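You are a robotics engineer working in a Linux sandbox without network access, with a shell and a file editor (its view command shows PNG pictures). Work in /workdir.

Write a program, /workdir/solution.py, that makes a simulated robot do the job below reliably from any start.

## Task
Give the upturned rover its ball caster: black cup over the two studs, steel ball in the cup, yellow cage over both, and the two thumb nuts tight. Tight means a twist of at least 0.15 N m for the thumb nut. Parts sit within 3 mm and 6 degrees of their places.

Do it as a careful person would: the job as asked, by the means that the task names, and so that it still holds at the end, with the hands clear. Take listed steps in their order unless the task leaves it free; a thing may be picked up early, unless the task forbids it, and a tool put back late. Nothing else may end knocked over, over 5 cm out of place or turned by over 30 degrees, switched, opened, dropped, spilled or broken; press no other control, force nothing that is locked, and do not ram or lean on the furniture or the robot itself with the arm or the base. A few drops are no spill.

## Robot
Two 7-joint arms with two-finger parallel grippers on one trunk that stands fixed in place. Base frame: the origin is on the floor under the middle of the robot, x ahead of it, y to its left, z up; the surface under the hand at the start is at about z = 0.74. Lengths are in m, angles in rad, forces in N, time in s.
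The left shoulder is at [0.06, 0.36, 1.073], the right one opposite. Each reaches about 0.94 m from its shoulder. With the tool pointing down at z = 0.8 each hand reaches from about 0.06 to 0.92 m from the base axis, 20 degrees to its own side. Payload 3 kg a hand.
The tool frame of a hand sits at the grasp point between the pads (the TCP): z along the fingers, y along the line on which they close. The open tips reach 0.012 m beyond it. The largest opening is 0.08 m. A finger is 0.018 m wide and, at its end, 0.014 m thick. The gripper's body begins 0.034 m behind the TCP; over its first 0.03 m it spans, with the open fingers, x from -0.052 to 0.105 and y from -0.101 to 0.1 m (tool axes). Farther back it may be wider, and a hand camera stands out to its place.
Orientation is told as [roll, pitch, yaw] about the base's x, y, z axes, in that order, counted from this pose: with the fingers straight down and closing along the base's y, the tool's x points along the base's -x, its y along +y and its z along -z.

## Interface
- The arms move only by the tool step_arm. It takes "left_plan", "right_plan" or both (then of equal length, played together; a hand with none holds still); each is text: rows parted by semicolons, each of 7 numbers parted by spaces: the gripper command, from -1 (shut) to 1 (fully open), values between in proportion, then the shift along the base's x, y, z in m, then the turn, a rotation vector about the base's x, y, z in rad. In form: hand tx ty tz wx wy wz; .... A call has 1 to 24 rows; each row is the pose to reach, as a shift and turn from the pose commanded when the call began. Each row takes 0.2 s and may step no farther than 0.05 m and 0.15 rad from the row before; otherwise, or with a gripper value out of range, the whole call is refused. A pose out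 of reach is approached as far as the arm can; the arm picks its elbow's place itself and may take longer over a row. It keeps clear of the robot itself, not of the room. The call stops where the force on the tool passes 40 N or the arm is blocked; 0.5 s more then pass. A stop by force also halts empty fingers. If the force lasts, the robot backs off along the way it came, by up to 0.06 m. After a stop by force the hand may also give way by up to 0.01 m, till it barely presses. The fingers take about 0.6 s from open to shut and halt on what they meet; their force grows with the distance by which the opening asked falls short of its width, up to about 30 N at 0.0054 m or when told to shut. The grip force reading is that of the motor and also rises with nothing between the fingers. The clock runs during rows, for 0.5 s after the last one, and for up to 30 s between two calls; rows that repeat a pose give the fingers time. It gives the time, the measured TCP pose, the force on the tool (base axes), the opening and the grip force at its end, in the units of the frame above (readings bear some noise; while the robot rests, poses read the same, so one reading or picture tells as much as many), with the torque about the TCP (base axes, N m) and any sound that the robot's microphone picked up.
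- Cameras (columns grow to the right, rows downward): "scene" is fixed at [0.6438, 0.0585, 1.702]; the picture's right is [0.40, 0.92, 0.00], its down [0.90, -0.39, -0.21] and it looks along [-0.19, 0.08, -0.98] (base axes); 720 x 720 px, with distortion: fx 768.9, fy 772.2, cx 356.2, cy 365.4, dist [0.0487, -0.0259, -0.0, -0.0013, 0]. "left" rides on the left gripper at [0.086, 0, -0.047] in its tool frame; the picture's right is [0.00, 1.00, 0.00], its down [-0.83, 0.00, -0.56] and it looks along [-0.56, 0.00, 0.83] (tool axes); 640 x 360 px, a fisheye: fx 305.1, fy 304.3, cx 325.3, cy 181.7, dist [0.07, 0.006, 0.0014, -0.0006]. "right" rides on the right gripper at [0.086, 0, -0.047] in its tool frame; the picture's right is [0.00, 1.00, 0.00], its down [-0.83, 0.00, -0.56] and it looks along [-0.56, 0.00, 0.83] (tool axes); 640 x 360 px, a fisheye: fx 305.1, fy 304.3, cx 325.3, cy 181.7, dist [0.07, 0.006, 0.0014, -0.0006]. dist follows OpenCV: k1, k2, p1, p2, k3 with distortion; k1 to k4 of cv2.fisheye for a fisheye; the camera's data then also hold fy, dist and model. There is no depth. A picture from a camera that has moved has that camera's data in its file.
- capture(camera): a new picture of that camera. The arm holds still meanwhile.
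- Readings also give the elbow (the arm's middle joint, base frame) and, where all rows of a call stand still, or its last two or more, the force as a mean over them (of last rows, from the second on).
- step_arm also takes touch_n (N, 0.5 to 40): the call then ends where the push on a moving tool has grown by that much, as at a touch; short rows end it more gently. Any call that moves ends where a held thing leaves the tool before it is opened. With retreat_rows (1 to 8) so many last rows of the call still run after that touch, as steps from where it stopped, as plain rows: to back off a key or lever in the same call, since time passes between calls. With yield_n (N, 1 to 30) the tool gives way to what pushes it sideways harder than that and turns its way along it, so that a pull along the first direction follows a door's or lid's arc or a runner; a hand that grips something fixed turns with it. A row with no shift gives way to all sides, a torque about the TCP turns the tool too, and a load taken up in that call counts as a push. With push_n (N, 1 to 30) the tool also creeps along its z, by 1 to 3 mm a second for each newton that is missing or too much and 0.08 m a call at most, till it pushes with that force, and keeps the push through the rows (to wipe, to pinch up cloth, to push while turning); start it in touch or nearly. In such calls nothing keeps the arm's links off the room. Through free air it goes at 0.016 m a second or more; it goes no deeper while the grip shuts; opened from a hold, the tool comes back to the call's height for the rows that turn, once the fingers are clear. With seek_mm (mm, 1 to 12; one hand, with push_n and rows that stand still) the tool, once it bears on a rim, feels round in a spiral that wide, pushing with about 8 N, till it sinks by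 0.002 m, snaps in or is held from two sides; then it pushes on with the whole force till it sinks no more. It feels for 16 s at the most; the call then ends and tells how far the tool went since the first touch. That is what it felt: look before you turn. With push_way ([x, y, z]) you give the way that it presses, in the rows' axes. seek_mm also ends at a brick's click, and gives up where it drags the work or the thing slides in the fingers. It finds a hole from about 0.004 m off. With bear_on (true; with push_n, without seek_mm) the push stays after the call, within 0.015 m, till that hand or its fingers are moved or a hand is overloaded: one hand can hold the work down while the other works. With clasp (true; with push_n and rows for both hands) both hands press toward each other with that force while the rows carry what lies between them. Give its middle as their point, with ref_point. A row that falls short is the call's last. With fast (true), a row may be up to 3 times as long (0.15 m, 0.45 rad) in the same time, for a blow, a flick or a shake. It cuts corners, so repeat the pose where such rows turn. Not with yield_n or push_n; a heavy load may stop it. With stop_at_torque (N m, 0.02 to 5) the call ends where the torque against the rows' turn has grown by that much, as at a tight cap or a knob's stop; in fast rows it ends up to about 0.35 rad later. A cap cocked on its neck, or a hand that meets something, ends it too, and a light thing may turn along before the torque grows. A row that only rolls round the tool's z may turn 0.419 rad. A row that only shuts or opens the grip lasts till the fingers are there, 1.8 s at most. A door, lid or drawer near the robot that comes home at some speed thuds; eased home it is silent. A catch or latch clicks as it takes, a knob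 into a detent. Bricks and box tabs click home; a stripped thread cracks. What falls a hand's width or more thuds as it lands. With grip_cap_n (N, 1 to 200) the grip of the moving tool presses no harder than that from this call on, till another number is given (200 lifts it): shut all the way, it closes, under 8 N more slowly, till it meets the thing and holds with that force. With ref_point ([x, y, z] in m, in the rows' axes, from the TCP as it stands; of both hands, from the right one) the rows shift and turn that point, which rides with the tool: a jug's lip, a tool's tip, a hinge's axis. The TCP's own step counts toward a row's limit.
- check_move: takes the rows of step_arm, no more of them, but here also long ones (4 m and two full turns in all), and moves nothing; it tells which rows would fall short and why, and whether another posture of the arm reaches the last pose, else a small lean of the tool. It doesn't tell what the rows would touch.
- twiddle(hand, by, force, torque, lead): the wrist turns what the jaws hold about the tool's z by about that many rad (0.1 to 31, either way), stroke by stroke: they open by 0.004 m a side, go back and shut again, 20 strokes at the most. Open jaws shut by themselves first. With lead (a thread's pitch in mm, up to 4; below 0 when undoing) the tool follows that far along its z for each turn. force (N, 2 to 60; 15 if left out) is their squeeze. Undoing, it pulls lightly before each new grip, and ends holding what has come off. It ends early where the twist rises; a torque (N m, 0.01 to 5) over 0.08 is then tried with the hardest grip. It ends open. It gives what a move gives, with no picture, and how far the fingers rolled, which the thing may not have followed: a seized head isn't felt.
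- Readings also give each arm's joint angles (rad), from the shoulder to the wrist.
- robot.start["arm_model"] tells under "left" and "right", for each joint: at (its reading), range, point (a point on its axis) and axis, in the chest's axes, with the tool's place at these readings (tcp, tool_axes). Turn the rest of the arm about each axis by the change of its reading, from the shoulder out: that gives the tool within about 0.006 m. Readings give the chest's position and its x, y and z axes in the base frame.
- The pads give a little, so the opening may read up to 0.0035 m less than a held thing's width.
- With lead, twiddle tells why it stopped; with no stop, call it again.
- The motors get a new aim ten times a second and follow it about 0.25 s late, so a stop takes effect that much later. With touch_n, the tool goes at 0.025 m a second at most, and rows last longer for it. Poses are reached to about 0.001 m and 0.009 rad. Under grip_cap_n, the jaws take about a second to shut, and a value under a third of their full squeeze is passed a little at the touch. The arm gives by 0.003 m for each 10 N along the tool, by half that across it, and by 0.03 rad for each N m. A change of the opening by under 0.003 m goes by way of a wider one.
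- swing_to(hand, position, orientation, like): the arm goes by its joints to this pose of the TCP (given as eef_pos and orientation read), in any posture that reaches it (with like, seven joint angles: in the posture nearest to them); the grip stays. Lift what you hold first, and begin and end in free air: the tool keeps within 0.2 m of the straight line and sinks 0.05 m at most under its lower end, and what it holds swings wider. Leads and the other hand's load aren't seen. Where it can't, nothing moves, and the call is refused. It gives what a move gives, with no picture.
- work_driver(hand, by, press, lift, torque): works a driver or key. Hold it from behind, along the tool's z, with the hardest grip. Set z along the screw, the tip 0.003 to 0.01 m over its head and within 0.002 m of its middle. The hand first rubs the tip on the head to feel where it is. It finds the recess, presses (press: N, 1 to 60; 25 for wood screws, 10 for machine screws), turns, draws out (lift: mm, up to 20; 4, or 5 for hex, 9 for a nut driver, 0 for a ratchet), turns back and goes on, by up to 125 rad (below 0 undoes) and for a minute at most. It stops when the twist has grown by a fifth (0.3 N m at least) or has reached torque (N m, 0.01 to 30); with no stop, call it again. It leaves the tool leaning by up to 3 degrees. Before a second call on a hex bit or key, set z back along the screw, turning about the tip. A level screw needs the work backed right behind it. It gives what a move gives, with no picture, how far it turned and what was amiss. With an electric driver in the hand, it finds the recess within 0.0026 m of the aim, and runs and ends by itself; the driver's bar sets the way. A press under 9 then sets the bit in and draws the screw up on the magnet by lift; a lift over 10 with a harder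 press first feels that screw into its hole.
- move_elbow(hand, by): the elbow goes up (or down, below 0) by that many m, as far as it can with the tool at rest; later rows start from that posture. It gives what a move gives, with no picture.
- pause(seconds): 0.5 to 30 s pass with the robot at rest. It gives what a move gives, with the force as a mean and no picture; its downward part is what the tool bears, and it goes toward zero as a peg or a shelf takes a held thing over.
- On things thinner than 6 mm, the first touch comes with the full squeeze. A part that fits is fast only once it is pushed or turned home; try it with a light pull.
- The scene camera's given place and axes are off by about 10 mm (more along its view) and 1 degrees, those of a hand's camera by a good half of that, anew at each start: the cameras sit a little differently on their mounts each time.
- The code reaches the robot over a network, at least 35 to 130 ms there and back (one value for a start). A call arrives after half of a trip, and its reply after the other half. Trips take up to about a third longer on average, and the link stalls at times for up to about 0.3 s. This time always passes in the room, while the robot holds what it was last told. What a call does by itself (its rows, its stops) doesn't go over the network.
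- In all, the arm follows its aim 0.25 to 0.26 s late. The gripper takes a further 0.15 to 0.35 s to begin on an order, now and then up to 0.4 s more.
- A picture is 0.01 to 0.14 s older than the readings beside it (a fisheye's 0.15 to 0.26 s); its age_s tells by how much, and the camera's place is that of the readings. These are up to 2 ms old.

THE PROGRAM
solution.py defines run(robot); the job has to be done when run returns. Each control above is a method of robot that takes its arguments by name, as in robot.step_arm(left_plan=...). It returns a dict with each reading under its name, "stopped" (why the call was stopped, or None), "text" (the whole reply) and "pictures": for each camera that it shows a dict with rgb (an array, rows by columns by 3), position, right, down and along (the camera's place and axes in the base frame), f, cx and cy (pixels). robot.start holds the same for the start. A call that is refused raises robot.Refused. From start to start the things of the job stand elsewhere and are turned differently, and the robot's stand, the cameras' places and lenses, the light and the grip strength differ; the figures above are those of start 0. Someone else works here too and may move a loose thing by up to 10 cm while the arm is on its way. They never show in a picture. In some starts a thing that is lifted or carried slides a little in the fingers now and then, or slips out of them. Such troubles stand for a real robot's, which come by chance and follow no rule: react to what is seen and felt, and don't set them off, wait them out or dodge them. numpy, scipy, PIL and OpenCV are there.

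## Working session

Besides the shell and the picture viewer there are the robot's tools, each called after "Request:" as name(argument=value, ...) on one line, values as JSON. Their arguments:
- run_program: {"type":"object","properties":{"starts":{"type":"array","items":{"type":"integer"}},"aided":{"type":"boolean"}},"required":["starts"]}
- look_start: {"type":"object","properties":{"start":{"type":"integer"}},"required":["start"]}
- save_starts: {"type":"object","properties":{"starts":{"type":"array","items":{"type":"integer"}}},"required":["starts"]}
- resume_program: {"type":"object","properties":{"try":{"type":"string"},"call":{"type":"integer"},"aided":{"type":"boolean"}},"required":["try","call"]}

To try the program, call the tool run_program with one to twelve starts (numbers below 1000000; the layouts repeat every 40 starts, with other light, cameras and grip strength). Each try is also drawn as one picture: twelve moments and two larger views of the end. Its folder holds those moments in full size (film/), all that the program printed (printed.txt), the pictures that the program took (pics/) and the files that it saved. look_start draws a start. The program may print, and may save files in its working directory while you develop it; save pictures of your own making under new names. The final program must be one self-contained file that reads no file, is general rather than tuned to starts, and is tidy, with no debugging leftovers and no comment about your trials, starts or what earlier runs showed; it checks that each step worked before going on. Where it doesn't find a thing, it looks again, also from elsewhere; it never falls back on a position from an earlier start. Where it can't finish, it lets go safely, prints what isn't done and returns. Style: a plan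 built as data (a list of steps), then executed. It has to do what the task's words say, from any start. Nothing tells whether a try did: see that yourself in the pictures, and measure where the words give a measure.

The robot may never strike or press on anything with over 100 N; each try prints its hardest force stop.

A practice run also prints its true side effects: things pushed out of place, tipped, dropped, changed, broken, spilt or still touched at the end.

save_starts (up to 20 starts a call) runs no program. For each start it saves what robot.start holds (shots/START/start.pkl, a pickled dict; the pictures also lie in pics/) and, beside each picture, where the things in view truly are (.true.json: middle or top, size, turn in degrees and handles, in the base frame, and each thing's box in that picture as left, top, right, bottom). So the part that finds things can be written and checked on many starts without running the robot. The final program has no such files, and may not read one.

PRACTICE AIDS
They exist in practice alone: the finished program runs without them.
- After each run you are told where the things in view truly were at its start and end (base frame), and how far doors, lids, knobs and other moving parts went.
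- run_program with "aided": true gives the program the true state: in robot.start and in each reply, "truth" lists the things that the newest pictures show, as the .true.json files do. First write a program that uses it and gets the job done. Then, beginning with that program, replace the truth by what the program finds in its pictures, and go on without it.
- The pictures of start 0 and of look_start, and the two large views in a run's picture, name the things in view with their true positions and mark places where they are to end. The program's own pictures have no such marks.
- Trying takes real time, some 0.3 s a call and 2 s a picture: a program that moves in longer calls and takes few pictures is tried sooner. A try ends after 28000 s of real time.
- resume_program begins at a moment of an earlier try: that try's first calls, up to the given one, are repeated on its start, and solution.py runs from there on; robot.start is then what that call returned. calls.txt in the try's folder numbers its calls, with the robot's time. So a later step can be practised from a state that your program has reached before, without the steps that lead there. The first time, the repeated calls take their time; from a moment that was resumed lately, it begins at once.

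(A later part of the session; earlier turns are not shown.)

```bash
cd /workdir/dev; cat src/d_hand.py src/e_choose.py
```

```text
# ---------------------------------------------------------------- moving a hand

ROW_SHIFT, ROW_TURN, ROW_ROLL, MOST_ROWS = 0.035, 0.14, 0.4, 20
TRAVEL_Z = 0.88
SHUT = 0.0
WIDTH_TOLERANCE = 0.004
HANGING_FORCE = 3.5

# The wrist lies this far up the tool and off its axis, and the arm holds it this far at most.
WRIST_HEIGHT, WRIST_OFFSET, ARM_LENGTH = 0.22, 0.088, 0.718
LEAST_SPARE_REACH = 0.008
WRIST_MIDDLE, WRIST_RANGE = 0.8, 2.6
PARKED_JOINTS = [-0.19, -0.73, 0.0, 2.7, 0.0, 1.17, -0.19]
CAMERA_PLACE, CAMERA_TILT = np.array([-0.086, 0.0, 0.047]), 0.594


class Hand:
    """One arm with its gripper and camera."""

    def __init__(self, robot, name):
        self.robot, self.name = robot, name
        self.side = 1 if name == "left" else -1
        self.readings = robot.start
        self.aim = self.pose
        self.opening = FULL_OPENING
        self.mount = Mount()
        self.held = None
        self.held_width = None
        self.grip = None
        self.put_back_at = None

    def reading(self, key):
        return self.readings[f"{self.name}_{key}"]

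    @property
    def pose(self):
        return Pose(self.reading("eef_pos"),
                    Rotation.from_euler("xyz", self.reading("orientation")).as_matrix())

    @property
    def width(self):
        return self.reading("grip_width")

    @property
    def winding(self):
        """The largest turn of the shoulder, the upper arm or the forearm about its own axis."""
        return max(abs(angle) for angle in self.reading("joint angles")[:5:2])

    def holds(self, width):
        return abs(self.width - width) < WIDTH_TOLERANCE

    def outward(self, point):
        return bearing(point - SHOULDER[self.name])

    def spare_reach(self, points, up=UP):
        """How much farther the arm could stretch with its grasp point at these points."""
        span = points + WRIST_HEIGHT * up - SHOULDER[self.name]
        along = span @ up
        across = np.linalg.norm(span - np.multiply.outer(along, up), axis=-1)
        return ARM_LENGTH - np.hypot(across - WRIST_OFFSET, along)

    def wrist_turn(self, pose):
        """How far the last joint is from the middle of its range."""
        return wrap(pose.yaw - self.outward(pose.origin) + self.side * WRIST_MIDDLE)

    def reaches(self, pose, sweep=0.0):
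        return (self.spare_reach(pose.origin, pose.axes[:, 2]) > LEAST_SPARE_REACH
                and abs(self.wrist_turn(pose)) + sweep < WRIST_RANGE)

    def within_reach(self, pose, spare):
        """The pose, drawn toward the shoulder as far as needed."""
        lack = max(0.0, spare - self.spare_reach(pose.origin, pose.axes[:, 2]))
        return pose.shifted(-lack * heading(self.outward(pose.origin)))

    def path(self, goal, row_shift, row_turn):
        """Poses from the present aim to the goal, turning the way that the wrist can."""
        ends = []
        for pose in (self.aim, goal):
            yaw = self.outward(pose.origin) - self.side * WRIST_MIDDLE + self.wrist_turn(pose)
            ends.append(np.array([*pose.origin, yaw,
                                  *rotation_vector(rotation(-yaw * UP) @ pose.axes)]))
        change = ends[1] - ends[0]
        count = int(max(np.linalg.norm(change[:3]) / row_shift,
                        (abs(change[3]) + np.linalg.norm(change[4:])) / row_turn)) + 1
        return [self.within_reach(Pose(way[:3], rotation(way[3] * UP) @ rotation(way[4:])), 0.004)
                for way in np.linspace(*ends, count + 1)[1:]]

    def play(self, rows, **options):
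        """Run rows of (opening, pose) and tell why they were stopped, if they were."""
        numbers = [[2 * opening / FULL_OPENING - 1, *(pose.origin - self.aim.origin),
                    *rotation_vector(pose.axes @ self.aim.axes.T)] for opening, pose in rows]
        plan = ";".join(" ".join(f"{number:.5f}" for number in row) for row in numbers)
        self.readings = self.robot.step_arm(**{f"{self.name}_plan": plan}, **options)
        self.opening, self.aim = rows[-1]
        if self.readings["stopped"]:
            self.aim = self.pose
        if self.held and not self.holds(self.held_width):
            raise Setback(f"the {self.held.kind} slipped out")
        return self.readings["stopped"]

    def follow(self, goal, row_shift=ROW_SHIFT, row_turn=ROW_TURN, **options):
        rows = [(self.opening, pose) for pose in self.path(goal, row_shift, row_turn)]
        for first in range(0, len(rows), MOST_ROWS):
            stopped = self.play(rows[first:first + MOST_ROWS], **options)
            if stopped:
                return stopped
        return None

    def misses(self, goal, shift, turn):
        return (np.linalg.norm(self.pose.origin - goal.origin) > shift
                or np.linalg.norm(rotation_vector(self.pose.axes @ goal.axes.T)) > turn)

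    def move(self, goal):
        """Go through free air."""
        for _ in range(3):
            stopped = self.follow(goal)
            if stopped:
                raise Setback(f"the {self.name} hand was stopped: {stopped}")
            if not self.misses(goal, 0.006, 0.05):
                return
            self.settle()
            if not self.misses(goal, 0.006, 0.05):
                return
            self.aim = self.pose
        raise Setback(f"the {self.name} hand does not get to its goal")

    def feel(self, goal, force=4.0):
        """Go slowly, and tell whether a touch ended the move."""
        return bool(self.follow(goal, row_shift=0.005, touch_n=force))

    def touch(self, goal, force=4.0):
        """Creep toward something that is expected in the way, and tell whether it was met."""
        return bool(self.follow(goal, row_shift=0.002, touch_n=force))

    def settle(self):
        self.readings = self.robot.pause(seconds=0.5)
        self.aim = self.aim.nudged(0.5 * np.concatenate(
            [self.aim.to_local(self.pose.origin),
             rotation_vector(self.aim.axes.T @ self.pose.axes)]))

    def home_in(self, goal):
        """Trim the hand's pose onto a goal that is close by."""
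        for _ in range(4):
            self.settle()
            if not self.misses(goal, 0.0006, 0.008):
                return
            self.move(goal)

    def is_low(self):
        return self.aim.origin[2] < TRAVEL_Z - 0.02

    def is_caught(self):
        """Lift the held part a little; if something hangs on it, lower it again."""
        start = self.aim
        self.follow(start.shifted(0.012 * UP))
        if self.reading("force")[2] > -HANGING_FORCE:
            return False
        self.follow(start)
        return True

    def rise(self):
        if self.is_low():
            if self.held and self.is_caught():
                raise Setback(f"the {self.held.kind} is caught")
            self.move(Pose(at_height(self.aim.origin, TRAVEL_Z), self.aim.axes))

    def travel(self, goal):
        self.rise()
        if self.misses(goal, 0.002, 0.02):
            self.move(goal)

    def set_opening(self, opening):
        self.play([(opening, self.aim)])

    def look(self):
        self.settle()
        picture = self.robot.capture(camera=self.name)["pictures"][self.name]
        return View(picture, self.mount).without(self.pose, finger_solids(self.width))

    def vantage(self, point, height, turn=0.0, leans=(0.4, 0.2, 0.0)):
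        """A pose that has the point in mid-picture, from as nearly above as the arm allows."""
        yaw = self.outward(point) + turn
        for lean in leans:
            eye = point + height * (UP - np.tan(CAMERA_TILT - lean - 0.08) * heading(yaw))
            pose = Pose.turned(eye, yaw, lean) @ Pose(-CAMERA_PLACE)
            pose = Pose(at_height(pose.origin, max(pose.origin[2], TRAVEL_Z)), pose.axes)
            if self.spare_reach(pose.origin, pose.axes[:, 2]) > 0.02:
                break
        return self.within_reach(pose, 0.02)

    def park(self):
        """Go aside, where the arm has room to unwind."""
        goal = Pose([0.38, 0.42 * self.side, 1.08])
        self.rise()
        if self.misses(goal, 0.006, 0.05):
            self.follow(goal)
        if self.winding > 0.5 and self.pose.origin[2] > TRAVEL_Z + 0.04:
            self.readings = self.robot.swing_to(hand=self.name, position=goal.origin.tolist(),
                                                orientation=[0.0, 0.0, 0.0], like=PARKED_JOINTS)
            self.aim = self.pose if self.readings["stopped"] else goal
        if self.misses(goal, 0.02, 0.1):
            self.move(goal)


# ---------------------------------------------------------------- choosing grasps and places

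# The height of the grasp point over a part's underside, and the part's width there.
Hold = namedtuple("Hold", "height width")
HOLDS = {"cup": Hold(0.020, 2 * BOSS["cup"].radius), "cage": Hold(0.023, 2 * BOSS["cage"].radius),
         "ball": Hold(0.018, 2 * BALL_RADIUS), "nut": Hold(0.014, 2 * NUT_RADIUS)}
FINGER_PLAY = 0.011
LEANS = (0.0, 0.2, -0.2, 0.4, -0.32, 0.55)
RIGHTING_ROLL = 0.9
PALM_POINTS = np.concatenate([solid_points(solid, 0.008) for solid in PALM])

# Costs count the millimetres by which a hand lacks its margin from other things.
HAND_MARGIN = 0.006
RELAY_COST, DECK_COST = 3.5, 6.0

Grasp = namedtuple("Grasp", "cost hand pose direct")


def grasp_pose(part, turn, lean):
    """The hand round the part, raised so that a leaning fingertip comes no lower."""
    pose = part.pose @ Pose.turned((HOLDS[part.kind].height - 0.006) * UP, turn, lean)
    rise = 0.0 if part.kind == "ball" else 0.009 * abs(np.sin(lean))
    return (pose @ Pose(0.006 * UP)).shifted(rise * UP)


class Surroundings:
    """What a hand has to keep clear of while it holds a part on the table."""

    def __init__(self, part, things, ground, span):
        self.kind, self.ground, self.span = part.kind, ground, span
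        self.others = [thing for thing in things if thing is not part]
        fingers = finger_solids(HOLDS[part.kind].width + FINGER_PLAY)
        self.fingers = np.concatenate([solid_points(solid, 0.005) for solid in fingers])
        sole = fingers[0]._replace(half_x=0.011, half_y=0.010, top=fingers[0].bottom)
        self.tips = np.array([solid_points(sole, 0.002) * (1, side, 1) for side in (-1, 1)])

    def crowding(self, pose):
        fingers, palm = pose.to_world(self.fingers), pose.to_world(PALM_POINTS)
        points = np.concatenate([fingers, palm])
        gap = min([HAND_MARGIN] + [other.distance(points, with_space_below=True).min()
                                   for other in self.others
                                   if flat_distance(other.position, pose.origin) < 0.33])
        tips = self.ground.under(pose.to_world(self.tips)).mean(axis=1).max()
        palm_in_clutter = self.ground.under(palm - 0.003 * UP).sum()
        too_low = max(0.0, TABLE_Z + 0.025 - palm[:, 2].min())
        astray = max(0.0, self.span[0] - palm[:, 1].min(), palm[:, 1].max() - self.span[1])
        return (1000 * (HAND_MARGIN - gap) + 22 * tips + 1.2 * np.sqrt(palm_in_clutter)
                + 150 * too_low + 100 * astray)


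def awkwardness(hand, pose):
    spare = hand.spare_reach(pose.origin, pose.axes[:, 2])
    return 80 * max(0.0, 0.025 - spare) + 0.15 * abs(wrap(pose.yaw - hand.outward(pose.origin)))


def best_grasp(part, hands, placers, surroundings, failed=(), relay_cost=RELAY_COST, leans=LEANS):
    """The cheapest way to pick the part up; it is direct if that hold can also fit the part."""
    grasps = []
    for lean in leans:
        for turn in YAWS:
            pose = grasp_pose(part, turn, lean)
            able = [hand for hand in hands if hand.reaches(pose)]
            if not able:
                continue
            cost = surroundings.crowding(pose) + 2.5 * abs(lean)
            if part.kind in PLATES:
                cost += 3.0 * min(abs(np.sin(turn)), 0.6)
            for other in failed:
                cost += 3.0 * ramp(abs(pose.axes[:, 1] @ other.axes[:, 1]), 0.7, 1.0)
                cost += 3.0 * ramp(pose.axes[:, 0] @ other.axes[:, 0], 0.7, 1.0)
            for hand in able:
                direct = hand in placers and (lean == 0.0 or part.kind == "ball")
                relays = 0 if direct else 1 if hand in placers else 1.1
                grasps.append(Grasp(cost + awkwardness(hand, pose) + relay_cost * relays,
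                                    hand, pose, direct))
    return min(grasps, key=lambda grasp: grasp.cost, default=None)


def best_righting_grasp(plate, hands, surroundings):
    """A grasp of the boss of a plate on its edge that leaves the hand room to roll it over."""
    boss = plate.pose.to_world((HOLDS[plate.kind].height + 0.002) * UP)
    poses = [Pose.turned(boss, bearing(plate.pose.axes[:, 2]) + turn, lean) @ Pose(0.006 * UP)
             for turn, lean in ((np.pi, -RIGHTING_ROLL / 3), (0.0, 2 * RIGHTING_ROLL / 3))]
    return min((Grasp(surroundings.crowding(pose) + awkwardness(hand, pose), hand, pose, False)
                for pose in poses for hand in hands if hand.reaches(pose)),
               key=lambda grasp: grasp.cost, default=None)


def free_places(part, receiver, surroundings):
    """Some bare spots that bring the part within the receiving hand's reach, or nearer to it."""
    ground = surroundings.ground
    points = ground.grid.points(TABLE_Z + BOARD_HEIGHT / 2)[::4, ::4].reshape(-1, 3)
    spine = np.linspace(-0.05, 0.05, 5) if part.kind in PLATES else np.zeros(1)
    gap = np.min([other.distance(points, with_space_below=True)
                  for other in surroundings.others if other.kind in ("rover", "cage")], axis=0)
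    spare = receiver.spare_reach(points + 0.015 * UP)
    cost = (400 * np.maximum(0.0, 0.02 - spare) + 40 * np.maximum(0.0, 0.08 - gap)
            + 60 * np.maximum(0.0, 0.06 - ground.grid.read(ground.inland, points))
            + 3 * np.linalg.norm(points - part.position, axis=1))
    cost[spare < min(LEAST_SPARE_REACH, receiver.spare_reach(part.position) + 0.03)] = np.inf
    places = [(DECK_COST, Pose(middle(other), other.pose.axes)) for other in surroundings.others
              if other.kind == "rover" and part.kind != "ball"]
    for yaw in YAWS[:12:2] if part.kind in PLATES else [0.0]:
        room = ground.grid.read(ground.room, points[:, None] + spine[:, None] * heading(yaw)).min(1)
        costs = np.where(room > 0.027, cost + 150 * np.maximum(0.0, 0.04 - room), np.inf)
        for _ in range(8 if part.kind in PLATES else 30):
            best = costs.argmin()
            if np.isfinite(costs[best]):
                places.append((costs[best], Pose.turned(points[best], yaw)))
                costs[np.linalg.norm(points - points[best], axis=1) < 0.025] = np.inf
    return sorted(places, key=lambda place: place[0])


def best_set_down(part, grasp, receiver, surroundings):
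    """The pose in which the grasping hand should leave the part for an easy, upright hold.

    A plate that lay on its side is left leaning on its lower edge, and sinks flat from there.
    """
    grip = grasp.pose.inverse() @ part.pose
    if part.on_its_side:
        edge = Pose([0.0, -PLATE_HALF_WIDTH, 0.0])
        grip = grip @ edge.nudged([0, 0, 0, RIGHTING_ROLL - part.pose.slant, 0, 0]) @ edge.inverse()
    best_cost, best_pose = np.inf, None
    for cost, place in free_places(part, receiver, surroundings):
        if cost >= best_cost:
            break
        poses = [place @ Pose.turned(np.zeros(3), turn) @ grip.inverse()
                 for turn in (YAWS[::12] if part.kind in PLATES else YAWS)]
        options = [(surroundings.crowding(pose) + awkwardness(grasp.hand, pose), pose)
                   for pose in poses if grasp.hand.reaches(pose)]
        if options:
            giving, pose = min(options, key=lambda option: option[0])
            taking = best_grasp(Thing(part.kind, place), [receiver], [receiver], surroundings,
                                leans=[0.0])
            cost += giving + (taking.cost if taking else 2 * RELAY_COST)
            if cost < best_cost:
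                best_cost, best_pose = cost, pose
    return best_pose


def best_tipping(nut, hands, surroundings):
    """A hand and its way from round a nut on its rim, along the nut's axis and slightly up."""
    centre = nut.pose.to_world(NUT_HEIGHT / 2 * UP)
    ground, options = surroundings.ground, []
    for way in (nut.pose.axes[:, 2], -nut.pose.axes[:, 2]):
        room = ground.grid.read(ground.room, centre + 0.02 * way)
        for turn in (np.pi / 2, -np.pi / 2):
            start = Pose.turned(centre + (FINGERTIP + 0.003) * UP, bearing(way) + turn)
            end = start.shifted(0.028 * way + 0.008 * UP)
            cost = surroundings.crowding(start) + surroundings.crowding(end) - 300 * min(room, 0.02)
            options += [(cost + awkwardness(hand, start), hand, start, end)
                        for hand in hands if hand.reaches(start) and hand.reaches(end)]
    if not options:
        raise Setback("the nut stands on its rim out of reach")
    return min(options, key=lambda option: option[0])[1:]


def best_rover_shift(rover, hands, things, ground, away_from=None):
    """A short slide over bare table that leaves both studs within reach, and a part in the clear."""
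    footprint = rover.pose.to_world(np.concatenate(
        [solid_points(solid._replace(bottom=-DECK_HEIGHT, top=-DECK_HEIGHT), 0.008)
         for solid in (DECK, *WHEELS)]))
    corners = rover.pose.to_world(solid_points(DECK, 0.2))
    studs = rover.pose.to_world([(x, 0.0, STUD_HEIGHT) for x in (-STUD_X, 0.0, STUD_X)])
    least_inland = min(0.0, ground.grid.read(ground.inland, corners).min())
    best_cost, best_shift = np.inf, None
    for shift in Grid.around(np.zeros(2), 0.14, 0.01).points(0.0).reshape(-1, 3):
        spare = np.max([hand.spare_reach(studs + shift) for hand in hands], axis=0).min()
        inland = ground.grid.read(ground.inland, corners + shift).min()
        if spare < LEAST_SPARE_REACH + 0.008 or inland < least_inland:
            continue
        swept = np.concatenate([footprint + shift / 2, footprint + shift])
        swept = swept[rover.distance(swept, with_space_below=True) > 0.005]
        gap = min([1.0] + [thing.distance(swept).min(initial=1.0) for thing in things])
        cost = (30 * np.linalg.norm(shift) + 150 * max(0.0, 0.025 - spare)
                + 0.2 * ground.under(swept + 0.002 * UP).sum() + 30 * max(0.0, 0.06 - gap))
        if away_from:
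            cost += 150 * max(0.0, 0.10 - away_from.distance(footprint + shift).min())
        if gap > 0.008 and cost < best_cost:
            best_cost, best_shift = cost, shift
    return best_shift
```

```bash
cd /workdir/dev; sed -n 1,420p src/f_job.py
```

```text
# ---------------------------------------------------------------- keeping track of things

SEARCH_AREA = np.array([0.38, -0.45]), np.array([1.05, 0.55])
SEARCH_POINTS = [(0.62, 0.05), (0.62, 0.30), (0.62, -0.22), (0.82, 0.22), (0.80, -0.10)]
PARTS = {"cup": 1, "ball": 1, "cage": 1, "nut": 2}
CLOSE_LOOK, WIDE_LOOK = 0.25, 0.36
MOVED_AT_MOST, SURVEY_ERROR = 0.14, 0.045

# The left hand's poses for calibrating its camera; those of the right hand are mirrored.
Look = namedtuple("Look", "turn aside height leans")
CALIBRATION_LOOKS = [Look(0.0, 0.0, 0.27, (0.4, 0.2, 0.0)), Look(1.0, 0.09, 0.20, (0.3, 0.0)),
                     Look(0.0, -0.11, 0.24, (0.3, 0.0)), Look(-1.1, -0.09, 0.20, (0.3, 0.0)),
                     Look(-0.1, 0.0, 0.15, (0.0,))]

# Where each part belongs in the rover's frame; a nut, until it is turned, rests on its thread.
Place = namedtuple("Place", "kind origin")
BALL_SEAT, NUT_START, NUT_SEAT = 0.0197, 0.0175, 2 * PLATE_THICKNESS
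PLACES = {"cup": Place("cup", (0.0, 0.0, 0.0)),
          "ball": Place("ball", (0.0, 0.0, BALL_SEAT)),
          "cage": Place("cage", (0.0, 0.0, PLATE_THICKNESS)),
          "first nut": Place("nut", (-STUD_X, 0.0, NUT_START)),
          "second nut": Place("nut", (STUD_X, 0.0, NUT_START))}


class Bench:
    """The hands, and what they have seen of the rover and the parts.

    A kind of part has strayed once one was lost; the place where that happened is kept.
    """

    def __init__(self, robot):
        self.robot = robot
        self.hands = [Hand(robot, "left"), Hand(robot, "right")]
        self.rover = None
        self.loose = []
        self.fitted = []
        self.strayed = {}
        self.mirages = []
        self.picked_at = []
        self.span = None
        self.rover_shift = np.zeros(3)

    def place_pose(self, name):
        return self.rover.pose @ Pose(PLACES[name].origin)

    def things(self, but=None):
        fitted = [Thing(PLACES[name].kind, self.place_pose(name)) for name in self.fitted]
        return [thing for thing in (self.rover, *self.loose, *fitted) if thing and thing is not but]

    def nearest_hand(self, point):
        return max(self.hands, key=lambda hand: hand.spare_reach(point))

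    def hands_for(self, name):
        point = self.place_pose(name).origin + HOLDS[PLACES[name].kind].height * UP
        return [hand for hand in self.hands if hand.spare_reach(point) > LEAST_SPARE_REACH + 0.002]

    def make_way_for(self, hand):
        for other in self.hands:
            if other is not hand:
                other.park()

    def take_up(self, hand):
        """Make this hand the working one."""
        self.make_way_for(hand)
        if hand.winding > 1.6 and not hand.held:
            hand.park()
        if not hand.mount.calibrated:
            self.calibrate(hand)

    def calibrate(self, hand):
        """Learn how the hand's camera sits from several views of the rover or of a plate."""
        plates = [part for part in self.loose if part.kind in PLATES - self.strayed.keys()]
        target = max([self.rover, *plates],
                     key=lambda thing: hand.spare_reach(middle(thing))
                     + (0.12 if thing is self.rover else 0.0))
        others, height = self.things(but=target), target.position[2]
        views, apparent = [], []
        for look in CALIBRATION_LOOKS:
            turn = hand.side * look.turn
            left = heading(hand.outward(middle(target)) + turn + np.pi / 2)
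            point = middle(target) + hand.side * look.aside * left
            hand.travel(hand.vantage(point, look.height, turn, look.leans))
            view = hand.look()
            pose = recognise(target, view, MOVED_AT_MOST, others, FREE)
            if pose:
                if flat_distance(pose.origin, target.position) > 0.03:
                    views, apparent = [], []
                target.pose = Pose.turned(at_height(pose.origin, height), pose.yaw)
                views.append(view)
                apparent.append(pose)
        if len(views) < 3:
            self.survey()
            raise Setback(f"the {hand.name} camera has too few views of the {target.kind}")
        result = fit(target, views, LEVEL if target is self.rover else UPRIGHT, others,
                     apparent=apparent)
        if result.support < LEAST_SUPPORT[target.kind]:
            hand.mount.error = np.zeros(6)
            raise Setback(f"the {hand.name} camera's views of the {target.kind} disagree")
        target.pose, hand.mount.calibrated = result.pose, True

    def overviews(self, first_at=None):
        """The table from the scene camera, then from the hands at several places."""
        self.make_way_for(None)
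        yield View(self.robot.capture(camera="scene")["pictures"]["scene"], Mount())
        for spot in SEARCH_POINTS if first_at is None else [first_at, *SEARCH_POINTS]:
            point = at_height(spot, TABLE_Z)
            hand = self.nearest_hand(point)
            self.make_way_for(hand)
            hand.travel(hand.vantage(point, WIDE_LOOK))
            yield hand.look()

    def new_sightings(self, kind, view):
        return new_sightings(kind, view, *SEARCH_AREA, self.things() + self.mirages,
                             kind in self.strayed)

    def on_deck(self, part):
        return part is not self.rover and part.position[2] > self.rover.position[2] - 0.01

    def recognise(self, thing, view, radius):
        return recognise(thing, view, radius, self.things(but=thing),
                         LEVEL if thing is self.rover else UPRIGHT,
                         thing.kind in self.strayed or self.on_deck(thing))

    def survey(self):
        """Find roughly where the rover and the loose parts are."""
        for view in self.overviews():
            found = sightings("rover", view, *SEARCH_AREA)
            if found and found[0].score > (0.6 if self.strayed else 0.8):
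                break
        else:
            raise Setback("the rover is nowhere to be seen")
        self.rover = Thing("rover", found[0].pose)
        fitted = [PLACES[name].kind for name in self.fitted]
        self.loose = []
        for kind, count in PARTS.items():
            found = self.new_sightings(kind, view)
            self.loose += [Thing(kind, seen.pose) for seen in found[:count - fitted.count(kind)]]
        if self.span is None:
            across = [thing.position[1] for thing in self.things()]
            self.span = min(across) - 0.2, max(across) + 0.125

    def examine(self, thing, hand):
        """Measure a thing from close by; the view, or None if the thing is not there."""
        self.take_up(hand)
        for _ in range(3):
            hand.travel(hand.vantage(middle(thing), CLOSE_LOOK))
            view = hand.look()
            pose = self.recognise(thing, view, MOVED_AT_MOST)
            if pose is None:
                return None
            moved, thing.pose = flat_distance(pose.origin, thing.position), pose
            if moved < SURVEY_ERROR:
                return view
        return None

    def locate_rover(self, hand=None):
        for _ in range(2):
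            if self.examine(self.rover, hand or self.nearest_hand(middle(self.rover))):
                return
            self.survey()
        raise Setback("the rover does not show from close by")

    def locate_part(self, kind, near, placers):
        """A loose part of this kind, measured from close by, and the view of it."""
        def examined(part):
            able = [hand for hand in placers if hand.spare_reach(part.position) > -0.02]
            return self.examine(part, self.nearest_hand(part.position) if len(able) != 1 else able[0])

        for part in sorted((part for part in self.loose if part.kind == kind),
                           key=lambda part: flat_distance(part.position, near)):
            view = examined(part)
            if view:
                return part, view
            self.loose = [other for other in self.loose if other is not part]
        self.locate_rover()
        for overview in self.overviews(self.strayed.get(kind)):
            for sighting in self.new_sightings(kind, overview)[:3]:
                part = Thing(kind, sighting.pose)
                view = examined(part)
                if view:
                    self.loose.append(part)
                    return part, view
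        self.strayed.setdefault(kind, near)
        self.mirages = []
        raise Setback(f"no {kind} is to be seen")

    def doubt(self, part):
        """A stray part that cannot be taken may be something else; look at the rest first."""
        if part.kind in self.strayed and part in self.loose:
            self.loose.remove(part)
            self.mirages.append(part)

    def rover_in(self, view):
        """The rover's pose in a view, if the view agrees with where it is believed to be."""
        result = fit(self.rover, [view], LEVEL, self.things(but=self.rover))
        agrees = (result.support >= LEAST_SUPPORT["rover"]
                  and flat_distance(result.pose.origin, self.rover.position) < 0.008)
        return result.pose if agrees else None

    def trim_rover(self, view):
        """Trim the rover's pose by a view from above its studs; tell whether it showed there."""
        pose = self.rover_in(view)
        self.rover.pose = pose or self.rover.pose
        return pose is not None

    def ground(self, view, centre, measured=None):
        """Map the table in a view; parts that are not where they should show are forgotten."""
        for part in [part for part in self.loose if part is not measured]:
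            around = part.position + 0.04 * heading(YAWS[::3])
            if flat_distance(part.position, centre) < 0.3 and view.shows(view.project(around)).all():
                pose = self.recognise(part, view, SURVEY_ERROR)
                if pose:
                    part.pose = pose
                else:
                    self.loose.remove(part)
        return Ground(view, centre, self.things(), self.picked_at, measured)

    def wide_ground(self, hand, centre, measured=None):
        hand.travel(hand.vantage(at_height(centre, TABLE_Z), WIDE_LOOK))
        return self.ground(hand.look(), centre, measured)


# ---------------------------------------------------------------- picking and setting down

RELEASE_PLAY = 0.008
LAST_LOOK = 0.035
FARTHEST_MEETING, MEETING_Z = 0.68, 0.99


def shut_on(hand, part, grip):
    hand.set_opening(SHUT)
    if not hand.holds(HOLDS[part.kind].width):
        raise Setback(f"the fingers shut to {1000 * hand.width:.0f} mm on the {part.kind}")
    hand.held, hand.held_width = part, HOLDS[part.kind].width
    hand.grip = grip.shifted([0.0, -grip.origin[1], 0.0])


def release(hand):
    """Open just enough to let go."""
    hand.held = None
    hand.set_opening(min(FULL_OPENING, hand.width + RELEASE_PLAY))


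def pick(bench, part, grasp, first_view):
    hand, pose = grasp.hand, grasp.pose
    bench.take_up(hand)
    hand.rise()
    hand.opening = HOLDS[part.kind].width + FINGER_PLAY
    way_out = LAST_LOOK * (pose if part.on_its_side else part.pose).axes[:, 2]
    above = pose.shifted(way_out)
    hand.move(Pose(at_height(above.origin, max(TRAVEL_Z, above.origin[2] + 0.025)), above.axes))
    if hand.feel(above):
        raise Blocked(f"the hand touched something on its way down to the {part.kind}", pose)

    views = [first_view, hand.look()]
    spread = TUMBLED if part.kind in PLATES and part.kind in bench.strayed else UPRIGHT
    result = (fit_ball(part, views) if part.kind == "ball"
              else close_fit(part, views, spread, bench.things(but=part)))
    if (result.support < LEAST_SUPPORT[part.kind]
            or flat_distance(result.pose.origin, part.position) > 0.008):
        raise Setback(f"the {part.kind} is not where it was")
    pose = result.pose @ part.pose.inverse() @ pose
    part.pose = result.pose if part.kind in PLATES else Pose.turned(result.pose.origin, pose.yaw)

    hand.move(pose.shifted(way_out))
    if hand.feel(pose):
        if hand.pose.origin[2] > pose.origin[2] + 0.003:
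            raise Blocked(f"the hand touched something beside the {part.kind}", pose)
        hand.move(hand.aim.shifted(0.002 * UP))
    shut_on(hand, part, hand.pose.inverse() @ part.pose)
    bench.loose.remove(part)
    bench.picked_at.append(part.position)
    hand.put_back_at = hand.pose
    hand.rise()


def set_down(bench, hand, pose):
    """Lower the held part till the table bears it."""
    part = hand.held
    hand.travel(Pose(at_height(pose.origin, TRAVEL_Z), pose.axes))
    touched = (hand.feel(pose.shifted(0.012 * UP), force=3.0)
               or hand.touch(pose.shifted(-0.008 * UP), force=3.0))
    if not touched or hand.pose.origin[2] > pose.origin[2] + 0.012:
        raise Setback(f"the {part.kind} does not come to rest on the table")
    rest = hand.pose @ hand.grip
    part.pose = Pose.turned(rest.origin, rest.yaw)
    bench.loose.append(part)
    release(hand)
    hand.rise()


def tip_over(bench, nut, surroundings):
    """Lay down a nut that stands on its rim, by a push with the inside of a finger."""
    hand, start, end = best_tipping(nut, bench.hands, surroundings)
    bench.take_up(hand)
    hand.rise()
    hand.opening = HOLDS["nut"].width + FINGER_PLAY
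    hand.move(Pose(at_height(start.origin, TRAVEL_Z), start.axes))
    if hand.feel(start) or hand.feel(end):
        raise Setback("the hand touched something beside the nut on its rim")
    hand.rise()


def fetch(bench, name):
    """Get the part for this place into a hand that can fit it, by way of the table if need be."""
    kind, pickers, failed = PLACES[name].kind, list(bench.hands), []
    made_room, relay_cost = False, RELAY_COST
    for _ in range(7):
        placers = bench.hands_for(name)
        if not placers:
            raise Setback(f"neither hand reaches the place of the {name}")
        part, view = bench.locate_part(kind, bench.place_pose(name).origin, placers)
        if flat_distance(part.position, middle(bench.rover)) < 0.25 and not bench.rover_in(view):
            bench.locate_rover()
        ground = bench.ground(view, part.position, part)
        surroundings = Surroundings(part, bench.things(), ground, bench.span)
        if not part.on_its_side:
            grasp = best_grasp(part, pickers, placers, surroundings, failed, relay_cost)
        elif kind in PLATES:
            grasp = best_righting_grasp(part, pickers, surroundings)
        else:
            tip_over(bench, part, surroundings)
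            continue
        if grasp is None:
            raise Setback(f"no hand can bring the {kind} to the rover")
        gap = bench.rover.distance(grasp.pose.to_world(PALM_POINTS), with_space_below=True).min()
        if gap < 0.001 and not bench.on_deck(part) and not made_room:
            made_room = True
            slide_rover_clear(bench, part)
            continue
        if not grasp.direct:
            receiver = grasp.hand if grasp.hand in placers else placers[0]
            rest = plan_relay(bench, grasp.hand, part, grasp, receiver)
            if rest is None:
                pickers.remove(grasp.hand)
                continue
        try:
            pick(bench, part, grasp, view)
        except Blocked as blocked:
            print(f"  {blocked}; choosing another grasp")
            failed.append(blocked.pose)
            grasp.hand.rise()
            continue
        except Setback:
            bench.doubt(part)
            raise
        if grasp.direct:
            return grasp.hand
        set_down(bench, grasp.hand, rest)
        failed, relay_cost = [], relay_cost + RELAY_COST
    raise Setback(f"no hand gets a good hold of the {kind}")


def plan_relay(bench, hand, part, grasp, receiver):
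    """Look with a hand for a spot to leave the grasped part, for the receiver to take it up."""
    bench.take_up(hand)
    toward = heading(receiver.outward(part.position))
    lack = max(0.0, 0.08 - receiver.spare_reach(part.position))
    ground = bench.wide_ground(hand, part.position - lack * toward, part)
    surroundings = Surroundings(part, bench.things(), ground, bench.span)
    return best_set_down(part, grasp, receiver, surroundings)


def turn_over(bench, giver):
    """Pass the held nut to the other hand, which takes it from behind and lays it down."""
    nut = giver.held
    taker = next(hand for hand in bench.hands if hand is not giver)
    upright = Grasp(0.0, taker, grasp_pose(nut, 0.0, 0.0), direct=False)
    rest = plan_relay(bench, giver, nut, upright, giver)
    if rest is None:
        raise Setback("there is no free spot to lay the nut down")

    def facing(hand):
        return rotation([-hand.side * np.pi / 2, 0.0, 0.0]) @ rotation(np.pi / 4 * UP)

    over_the_table = [min(middle(bench.rover)[0], FARTHEST_MEETING), 0.0, MEETING_Z]
    giver.travel(Pose(over_the_table, facing(giver)))
    giver.settle()
    grip = Pose(-HOLDS["nut"].height * UP)
    meeting = Pose(giver.pose.to_world(giver.grip.origin), facing(taker))
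    meeting = meeting @ Pose(-NUT_HEIGHT * UP) @ grip.inverse()
    taker.opening = HOLDS["nut"].width + FINGER_PLAY
    try:
        taker.travel(meeting @ Pose(0.1 * UP))
        taker.home_in(meeting @ Pose(0.035 * UP))
        if taker.feel(meeting):
            raise Setback("the hands touch before the nut is between them")
        shut_on(taker, nut, grip)
        taker.put_back_at = rest
        release(giver)
    finally:
        empty = giver if taker.held else taker
        empty.set_opening(HOLDS["nut"].width + FINGER_PLAY)
        empty.move(empty.aim @ Pose(0.1 * UP))
        empty.park()
    set_down(bench, taker, rest)


# ---------------------------------------------------------------- sliding the rover

def slide_rover(bench, shift):
    """Take the rover by a motor and slide it over the table."""
    options = []
    for hand in bench.hands:
        for motor in MOTORS:
            for turn in (0.0, np.pi):
                hold = Pose.turned([motor.x, motor.y, MOTOR_HEIGHT - 0.003], turn)
                ends = [(bench.rover.pose @ hold).shifted(part * shift) for part in (0, 1)]
                if all(hand.reaches(end) for end in ends):
                    options.append((sum(awkwardness(hand, end) for end in ends), hand, hold))
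    if not options:
        raise Setback("neither hand reaches the rover's motors")
    _, hand, hold = min(options, key=lambda option: option[0])
    bench.locate_rover(hand)
    pose = bench.rover.pose @ hold
    hand.opening = 2 * MOTOR_HALF_Y + FINGER_PLAY
    hand.move(Pose(at_height(pose.origin, TRAVEL_Z), pose.axes))
    if hand.feel(pose):
        raise Setback("the hand touched something on its way down to the motor")
    hand.set_opening(SHUT)
```

```bash
cd /workdir/dev; sed -n 420,800p src/f_job.py; cat ballset.py; cat t22.py
```

```text
    hand.set_opening(SHUT)
    if not hand.holds(2 * MOTOR_HALF_Y):
        raise Setback("the fingers missed the rover's motor")
    start, goal = hand.pose.origin, hand.pose.shifted(shift + 0.001 * UP)
    for _ in range(3):
        if not hand.feel(goal, force=25.0):
            break
    travelled = at_height(hand.pose.origin - start, 0.0)
    bench.rover_shift += travelled
    bench.rover.pose = bench.rover.pose.shifted(travelled)
    release(hand)
    bench.locate_rover(hand)


def slide_rover_clear(bench, part=None):
    """Slide the rover to where both studs are within reach, and away from the part if given."""
    hand = bench.nearest_hand(middle(bench.rover))
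    bench.take_up(hand)
    ground = bench.wide_ground(hand, middle(bench.rover))
    shift = best_rover_shift(bench.rover, bench.hands, bench.loose, ground, part)
    if shift is None:
        raise Setback("there is no room to slide the rover")
    if np.linalg.norm(shift) > 0.005:
        slide_rover(bench, shift)


def draw_rover_near(bench):
    for _ in range(3):
        if all(bench.hands_for(name) for name in PLACES):
            return
        slide_rover_clear(bench)
    raise Setback("the rover's studs stay out of reach")


def put_rover_back(bench):
    for _ in range(3):
        if np.linalg.norm(bench.rover_shift) < 0.012:
            return
        slide_rover(bench, -0.9 * bench.rover_shift)
    raise Setback("the rover does not slide back")


# ---------------------------------------------------------------- fitting the parts

SEATED = {"cup": 0.002, "cage": 0.002, "nut": 0.003, "ball": 0.010}
STROKE = 0.8


def fitting_pose(bench, hand, name, turn):
    """The hand's pose that has the held part in its place."""
    return rolled(bench.place_pose(name), turn) @ hand.grip.inverse()


def fitting_turn(bench, hand, name):
    """The turn of the held part on the rover that suits the wrist and gives the best view."""
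    kind = PLACES[name].kind
    turns = YAWS[::12] if kind != "ball" else YAWS[::6]
    side = -np.sign(PLACES[name].origin[0])
    best_view = bench.rover.pose.axes[:, 0] * side if kind == "nut" else bench.rover.pose.axes[:, 1]
    options = []
    for turn in turns:
        pose = fitting_pose(bench, hand, name, turn)
        if hand.reaches(pose, STROKE if kind == "nut" else 0.0):
            options.append((awkwardness(hand, pose) - pose.axes[:, 0] @ best_view, turn))
    if not options:
        raise Setback(f"the {hand.name} hand does not reach the place of the {name}")
    return min(options)[1]


def measure_grip(hand, view):
    """Find how the part sits in the fingers now."""
    kind = hand.held.kind
    if kind != "ball":
        result = fit_in_hand(Thing(kind, hand.pose @ hand.grip), view)
        if result.support >= LEAST_SUPPORT[kind]:
            hand.grip = hand.pose.inverse() @ result.pose


def line_up(bench, hand, name):
    """Hover over the place, measure part and rover together, and give the hand's goal."""
    def goal():
        return fitting_pose(bench, hand, name, turn)

    for _ in range(4):
        turn = fitting_turn(bench, hand, name)
        hover = Pose(at_height(goal().origin, TRAVEL_Z), goal().axes)
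        hand.travel(hover)
        view = hand.look()
        measure_grip(hand, view)
        if not bench.trim_rover(view.without(hand.pose @ hand.grip, SOLIDS[hand.held.kind])):
            if not bench.examine(bench.rover, hand):
                raise Setback("the rover is not where it was")
        elif not hand.misses(Pose(at_height(goal().origin, TRAVEL_Z), goal().axes), 0.006, 0.05):
            return goal()
    raise Setback(f"the {name} does not line up with the rover")


def press_home(hand, goal):
    """Press the held part down; where it stands on the studs, feel round for them."""
    kind = hand.held.kind

    def stands_high():
        return hand.pose.origin[2] > goal.origin[2] + SEATED[kind]

    beyond = goal.shifted(-(SEATED[kind] + 0.002) * UP)
    touched = hand.touch(beyond)
    if touched and kind != "ball":
        if stands_high():
            hand.touch(beyond, force=8.0)
        if stands_high():
            hand.play([(SHUT, hand.aim)] * 2, push_n=8, seek_mm=3)
            hand.aim = hand.pose
    return touched


def seat(bench, hand, name):
    """Lower the held part onto its place."""
    kind, origin = PLACES[name]
    for _ in range(3):
        goal = line_up(bench, hand, name)
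        clear = 0.005 + (SEATED[kind] if kind == "ball" else STUD_HEIGHT - origin[2])
        if not hand.feel(goal.shifted(clear * UP)):
            hand.home_in(goal.shifted(clear * UP))
            touched = press_home(hand, goal)
            height = hand.pose.origin[2] - goal.origin[2]
            if touched and abs(height) < SEATED[kind]:
                return
            if kind == "nut" and height < -SEATED[kind]:
                raise WrongWayUp(f"the {name} does not take the thread; turning it over")
        print(f"  the {name} stopped {1000 * (hand.pose.origin[2] - goal.origin[2]):.1f} mm "
              "from its seat; lining it up again")
        hand.rise()
    raise Setback(f"the {name} does not go down to its seat")


def shows_in_place(bench, hand, name):
    """Look down on the rover and tell whether the part is in its place."""
    kind = PLACES[name].kind
    view = hand.look()
    if not bench.trim_rover(view):
        bench.locate_rover(hand)
        view = hand.look()
    place = bench.place_pose(name)
    if kind == "ball":
        return ball_shows_in_cup(view, place.origin)
    others = [thing for thing in bench.things() if thing.kind != kind]
    result = fit(Thing(kind, place), [view], LYING, others, reaches=(5, 3, 2, 2))
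    return (result.support >= LEAST_SUPPORT[kind] and result.pose.slant < 0.06
            and np.linalg.norm(result.pose.origin - place.origin) < 0.003
            and tinted_share(Thing(kind, place), view) > 0.25)


def fell_into_place(bench, name):
    """Whether a part that was lost is in its place; a nut, yellow on yellow, is felt for."""
    if PLACES[name].kind == "nut":
        return nut_gap(bench, *hover_over_stud(bench, name)) is not None
    hand = bench.hands_for(name)[0]
    bench.take_up(hand)
    hand.travel(hand.vantage(bench.place_pose(name).origin, 0.15))
    return shows_in_place(bench, hand, name)


def install(bench, name):
    """Fit a part and see that it is there; a nut is checked when it is turned."""
    kind = PLACES[name].kind
    if name in bench.fitted:
        return
    draw_rover_near(bench)
    if kind in bench.strayed and fell_into_place(bench, name):
        bench.fitted.append(name)
        return
    hand = fetch(bench, name)
    if kind == "ball":
        centre = hand.grip.to_world(BALL_RADIUS * UP)
        hand.grip = Pose(centre - BALL_RADIUS * UP)
    try:
        seat(bench, hand, name)
    except WrongWayUp:
        turn_over(bench, hand)
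        raise
    bench.fitted.append(name)
    release(hand)
    hand.rise()
    if kind != "nut" and not shows_in_place(bench, hand, name):
        bench.fitted.remove(name)
        bench.strayed[kind] = hand.pose.origin
        raise Setback(f"the {name} does not show in its place")


# ---------------------------------------------------------------- tightening the nuts

NUT_OPENING = 0.032
NUT_GRASP = NUT_SEAT + 0.0145
MOST_STROKES = 34
WANTED_TWIST, LEAST_TWIST = 0.25, 0.19


def twist(hand):
    return hand.reading("wrist_torque")[2]


def regrip(hand, pose):
    """Open, roll back to the pose and shut on the nut again."""
    back = hand.path(pose, ROW_SHIFT, ROW_ROLL)
    stopped = hand.play([(NUT_OPENING, hand.aim), *[(NUT_OPENING, way) for way in back],
                         (NUT_OPENING, pose), (SHUT, pose)])
    if stopped or not hand.holds(2 * NUT_RADIUS):
        raise Setback(f"the fingers do not find the nut ({stopped or 'nothing in them'})")


def run_down(hand, centre):
    """Turn the nut stroke by stroke until it resists."""
    for _ in range(MOST_STROKES):
        regrip(hand, rolled(centre, STROKE))
        stopped = hand.follow(rolled(centre, -STROKE), row_turn=ROW_ROLL, stop_at_torque=0.15)
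        if stopped or twist(hand) > 0.12:
            return
    raise Setback("the nut turns without getting tight")


def snug_up(hand, centre):
    """Turn on in small steps and give the greatest twist that the nut holds against."""
    regrip(hand, rolled(centre, STROKE - 0.1))
    twists, held = [0.0], 0.0
    for angle in np.arange(STROKE - 0.18, -STROKE, -0.08):
        hand.play([(SHUT, rolled(centre, angle))])
        twists.append(twist(hand))
        held = max(held, sorted(twists[-3:])[-2])
        if held >= WANTED_TWIST:
            break
    return held


def hover_over_stud(bench, name):
    """Bring a hand over the stud; give it and the pose in which it would turn the nut."""
    hand = min(bench.hands_for(name), key=lambda hand: hand.aim.origin[2])
    bench.take_up(hand)
    hand.rise()
    hand.grip, hand.opening = Pose([0.0, 0.0, NUT_START - NUT_GRASP]), NUT_OPENING
    for _ in range(2):
        turn = fitting_turn(bench, hand, name)
        pose = fitting_pose(bench, hand, name, turn)
        hand.move(Pose(at_height(pose.origin, TRAVEL_Z), pose.axes))
        if bench.trim_rover(hand.look()):
            return hand, fitting_pose(bench, hand, name, turn)
        bench.locate_rover(hand)
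    raise Setback("the rover is not where it was")


def nut_gap(bench, hand, centre):
    """Feel with the fingertips how far a nut stands above the cage, if there is one."""
    top = bench.rover.position[2] + NUT_SEAT + NUT_HEIGHT + FINGERTIP
    hand.move(Pose(at_height(centre.origin, top + 0.014), centre.axes))
    hand.set_opening(0.012)
    touched = hand.touch(Pose(at_height(centre.origin, top - 0.004), centre.axes), force=3.0)
    gap = hand.pose.origin[2] - top
    hand.rise()
    return gap if touched else None


def tighten(bench, name):
    install(bench, name)
    draw_rover_near(bench)
    hand, centre = hover_over_stud(bench, name)
    for pose in (centre.shifted(0.025 * UP), centre):
        if hand.feel(pose):
            raise Setback(f"the hand touched something on its way down to the {name}")
        hand.home_in(pose)
    centre = hand.aim
    hand.set_opening(SHUT)
    if hand.width < 2 * NUT_RADIUS - WIDTH_TOLERANCE:
        bench.fitted.remove(name)
        bench.strayed["nut"] = centre.origin
        raise Setback(f"the {name} is not on its stud")
    for _ in range(3):
        run_down(hand, centre)
        held = snug_up(hand, centre)
        if held >= LEAST_TWIST:
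            break
    hand.set_opening(NUT_OPENING)
    hand.move(centre)
    gap = nut_gap(bench, hand, centre)
    if gap is None or gap > 0.002 or held < LEAST_TWIST:
        raise Setback(f"the {name} is not tight")
    print(f"  the {name} holds against {held:.2f} N m, {1000 * gap:.1f} mm above the cage")


# ---------------------------------------------------------------- the job

Step = namedtuple("Step", "what action arguments")
ATTEMPTS = 8


def find_things(bench):
    bench.survey()
    bench.locate_rover()


def clear_hands(bench):
    bench.make_way_for(None)


def make_plan():
    return [
        Step("find the rover and the parts", find_things, ()),
        Step("put the cup over the studs", install, ("cup",)),
        Step("put the ball in the cup", install, ("ball",)),
        Step("put the cage over both", install, ("cage",)),
        Step("put the first nut on its stud", install, ("first nut",)),
        Step("tighten the first nut", tighten, ("first nut",)),
        Step("put the second nut on its stud", install, ("second nut",)),
        Step("tighten the second nut", tighten, ("second nut",)),
    ]


def make_ending():
    """What is done in any case, also when the job could not be finished."""
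    return [
        Step("let go", let_go, ()),
        Step("leave the rover where it stood", put_rover_back, ()),
        Step("take the hands away", clear_hands, ()),
    ]


def let_go(bench):
    """Empty both hands without dropping anything, and raise them."""
    for hand in bench.hands:
        hand.settle()
        hand.aim = hand.pose
        part = hand.held
        if part and hand.holds(hand.held_width) and not (hand.is_low() and hand.is_caught()):
            set_down(bench, hand, hand.put_back_at)
        elif part:
            bench.strayed[part.kind], hand.held = hand.pose.origin, None
        if hand.opening == SHUT:
            release(hand)
        hand.rise()


def carry_out(bench, step):
    """Try a step till it has worked; tell whether it has."""
    print(step.what)
    for attempt in range(ATTEMPTS):
        try:
            if attempt:
                let_go(bench)
            step.action(bench, *step.arguments)
            return True
        except (Setback, bench.robot.Refused) as setback:
            print(f"  {setback}")
    return False


def run(robot):
    bench = Bench(robot)
    left_to_do = make_plan()
    while left_to_do and carry_out(bench, left_to_do[0]):
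        left_to_do.pop(0)
    left_to_do += [step for step in make_ending() if not carry_out(bench, step)]
    if left_to_do:
        print("Not done: " + "; ".join(step.what for step in left_to_do))
    else:
        print("The caster is fitted and both nuts are tight.")
from fv import *
import re,os
def ballpos(s): return np.array([t for t in truth(s%40) if t['name']=='steel ball'][0]['centre']) if any(t['name']=='steel ball' for t in truth(s%40)) else None
def build():
    out=[]
    for d in sorted(glob.glob('/workdir/shots/*')):
        s=int(d.split('/')[-1]); b=[t for t in truth(s) if t['name']=='steel ball']
        if not b: continue
        for c in ('scene','left','right'): out.append((f'{d}/pics/000_{c}.png',np.array(b[0]['centre']),s))
    seen=set()
    for d in sorted(glob.glob('/workdir/runs/0*'),reverse=True):
        n=int(d.split('/')[-1][:3]); s=int(d.split('start')[-1])
        if n not in (11,13,15,16,20,22,23,25,29,33,36) and n<37 or s in seen: continue
        b=ballpos(s)
        if b is None: continue
        F=[f for f in sorted(glob.glob(d+'/pics/*.png')) if '/000_' not in f]
        if n!=11 and s!=141:
            if not os.path.exists(d+'/log.txt'): continue
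            m=re.search(r"ball \[.*?\] sup \S+ at \[(.*?)\]",open(d+'/log.txt').read())
            if not m or np.linalg.norm(np.array(m.group(1).split(),float)[:2]-b[:2])>0.008: continue
            G=[]
            for f in F:
                if np.linalg.norm(np.array(json.load(open(f[:-4]+'.json'))['position'])-b)<0.15: break
                G.append(f)
            F=G
        seen.add(s)
        out+=[(f,b,s) for f in F[:40]]
    return out
if __name__=='__main__':
    D=build(); pickle.dump(D,open('/tmp/ballset.pkl','wb')); print(len(D),len({d[2] for d in D}))
    rng=np.random.default_rng(0); T=[]
    for i in rng.permutation(len(D)):
        f,ball,s=D[i]; v=View(load(f),Mount()); px=v.project(ball); r=np.linalg.norm(v.pose.origin-ball)
        if not v.shows(px[None])[0] or ('scene' not in f and r>0.42): continue
        h=0.035*v.lens['f']/r; M=np.float32([[40/h,0,40-px[0]*40/h],[0,40/h,40-px[1]*40/h]])
        T.append(cv2.warpAffine(v.rgb,M,(80,80),flags=cv2.INTER_CUBIC))
        if len(T)==150: break
    cv2.imwrite('/tmp/o.png',np.vstack([np.hstack(T[i:i+15]) for i in range(0,len(T),15)])[...,::-1].clip(0,255).astype(np.uint8))
from fv import *
import sys
def show(run,ball,maxn=12):
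    ball=np.array(ball); tiles=[]
    for f in sorted(glob.glob(f'/workdir/runs/{run}/pics/*.png')):
        p=load(f); v=View(p,Mount())
        px=v.project(ball)
        if not v.shows(px[None])[0] or v.pose.to_local(ball)[2]<0.05: continue
        rng=np.linalg.norm(v.pose.origin-ball)
        if 'scene' not in f and rng>0.45: continue
        S=sightings('ball',v,*SEARCH_AREA)
        pat=PATTERNS['ball']; grid=Grid.around(ball,0.09,pat.step)
        sh,shown=shades(v,grid,TABLE_Z+pat.height); sc,_=ball_scores(sh,shown,grid,False)
        near=np.hypot(grid.x-ball[0],grid.y-ball[1])<0.035
        c=np.unravel_index(np.where(near,sc,-9).argmax(),sc.shape)
        r=fit_ball(Thing('ball',Pose([grid.x[c],grid.y[c],TABLE_Z+0.0025])),[v])
        print(f[-14:],f'rng {rng:.2f} near score {sc[c]:.2f} sup {r.support:.2f} at {np.round(r.pose.origin,3)} |',[(round(s.score,2),np.round(s.pose.origin[:2],3).tolist()) for s in S])
        h=int(0.05*v.lens['f']/rng); M=np.float32([[100/h,0,100-px[0]*100/h],[0,100/h,100-px[1]*100/h]])
        t=cv2.warpAffine(v.rgb,M,(200,200),flags=cv2.INTER_CUBIC); cv2.putText(t,f[-14:-4],(2,14),0,0.45,(255,0,0),1); tiles.append(t)
        if len(tiles)>=maxn: break
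    return tiles
T=show('036_start141',[0.545,0.137,0.758],6)+show('036_start140',[0.638,0.135,0.753],6)+show('036_start141',[0.772,0.345,0.753],6)
while len(T)%6: T.append(0*T[0])
cv2.imwrite('/tmp/o.png',np.vstack([np.hstack(T[i:i+6]) for i in range(0,len(T),6)])[...,::-1].clip(0,255).astype(np.uint8))
```

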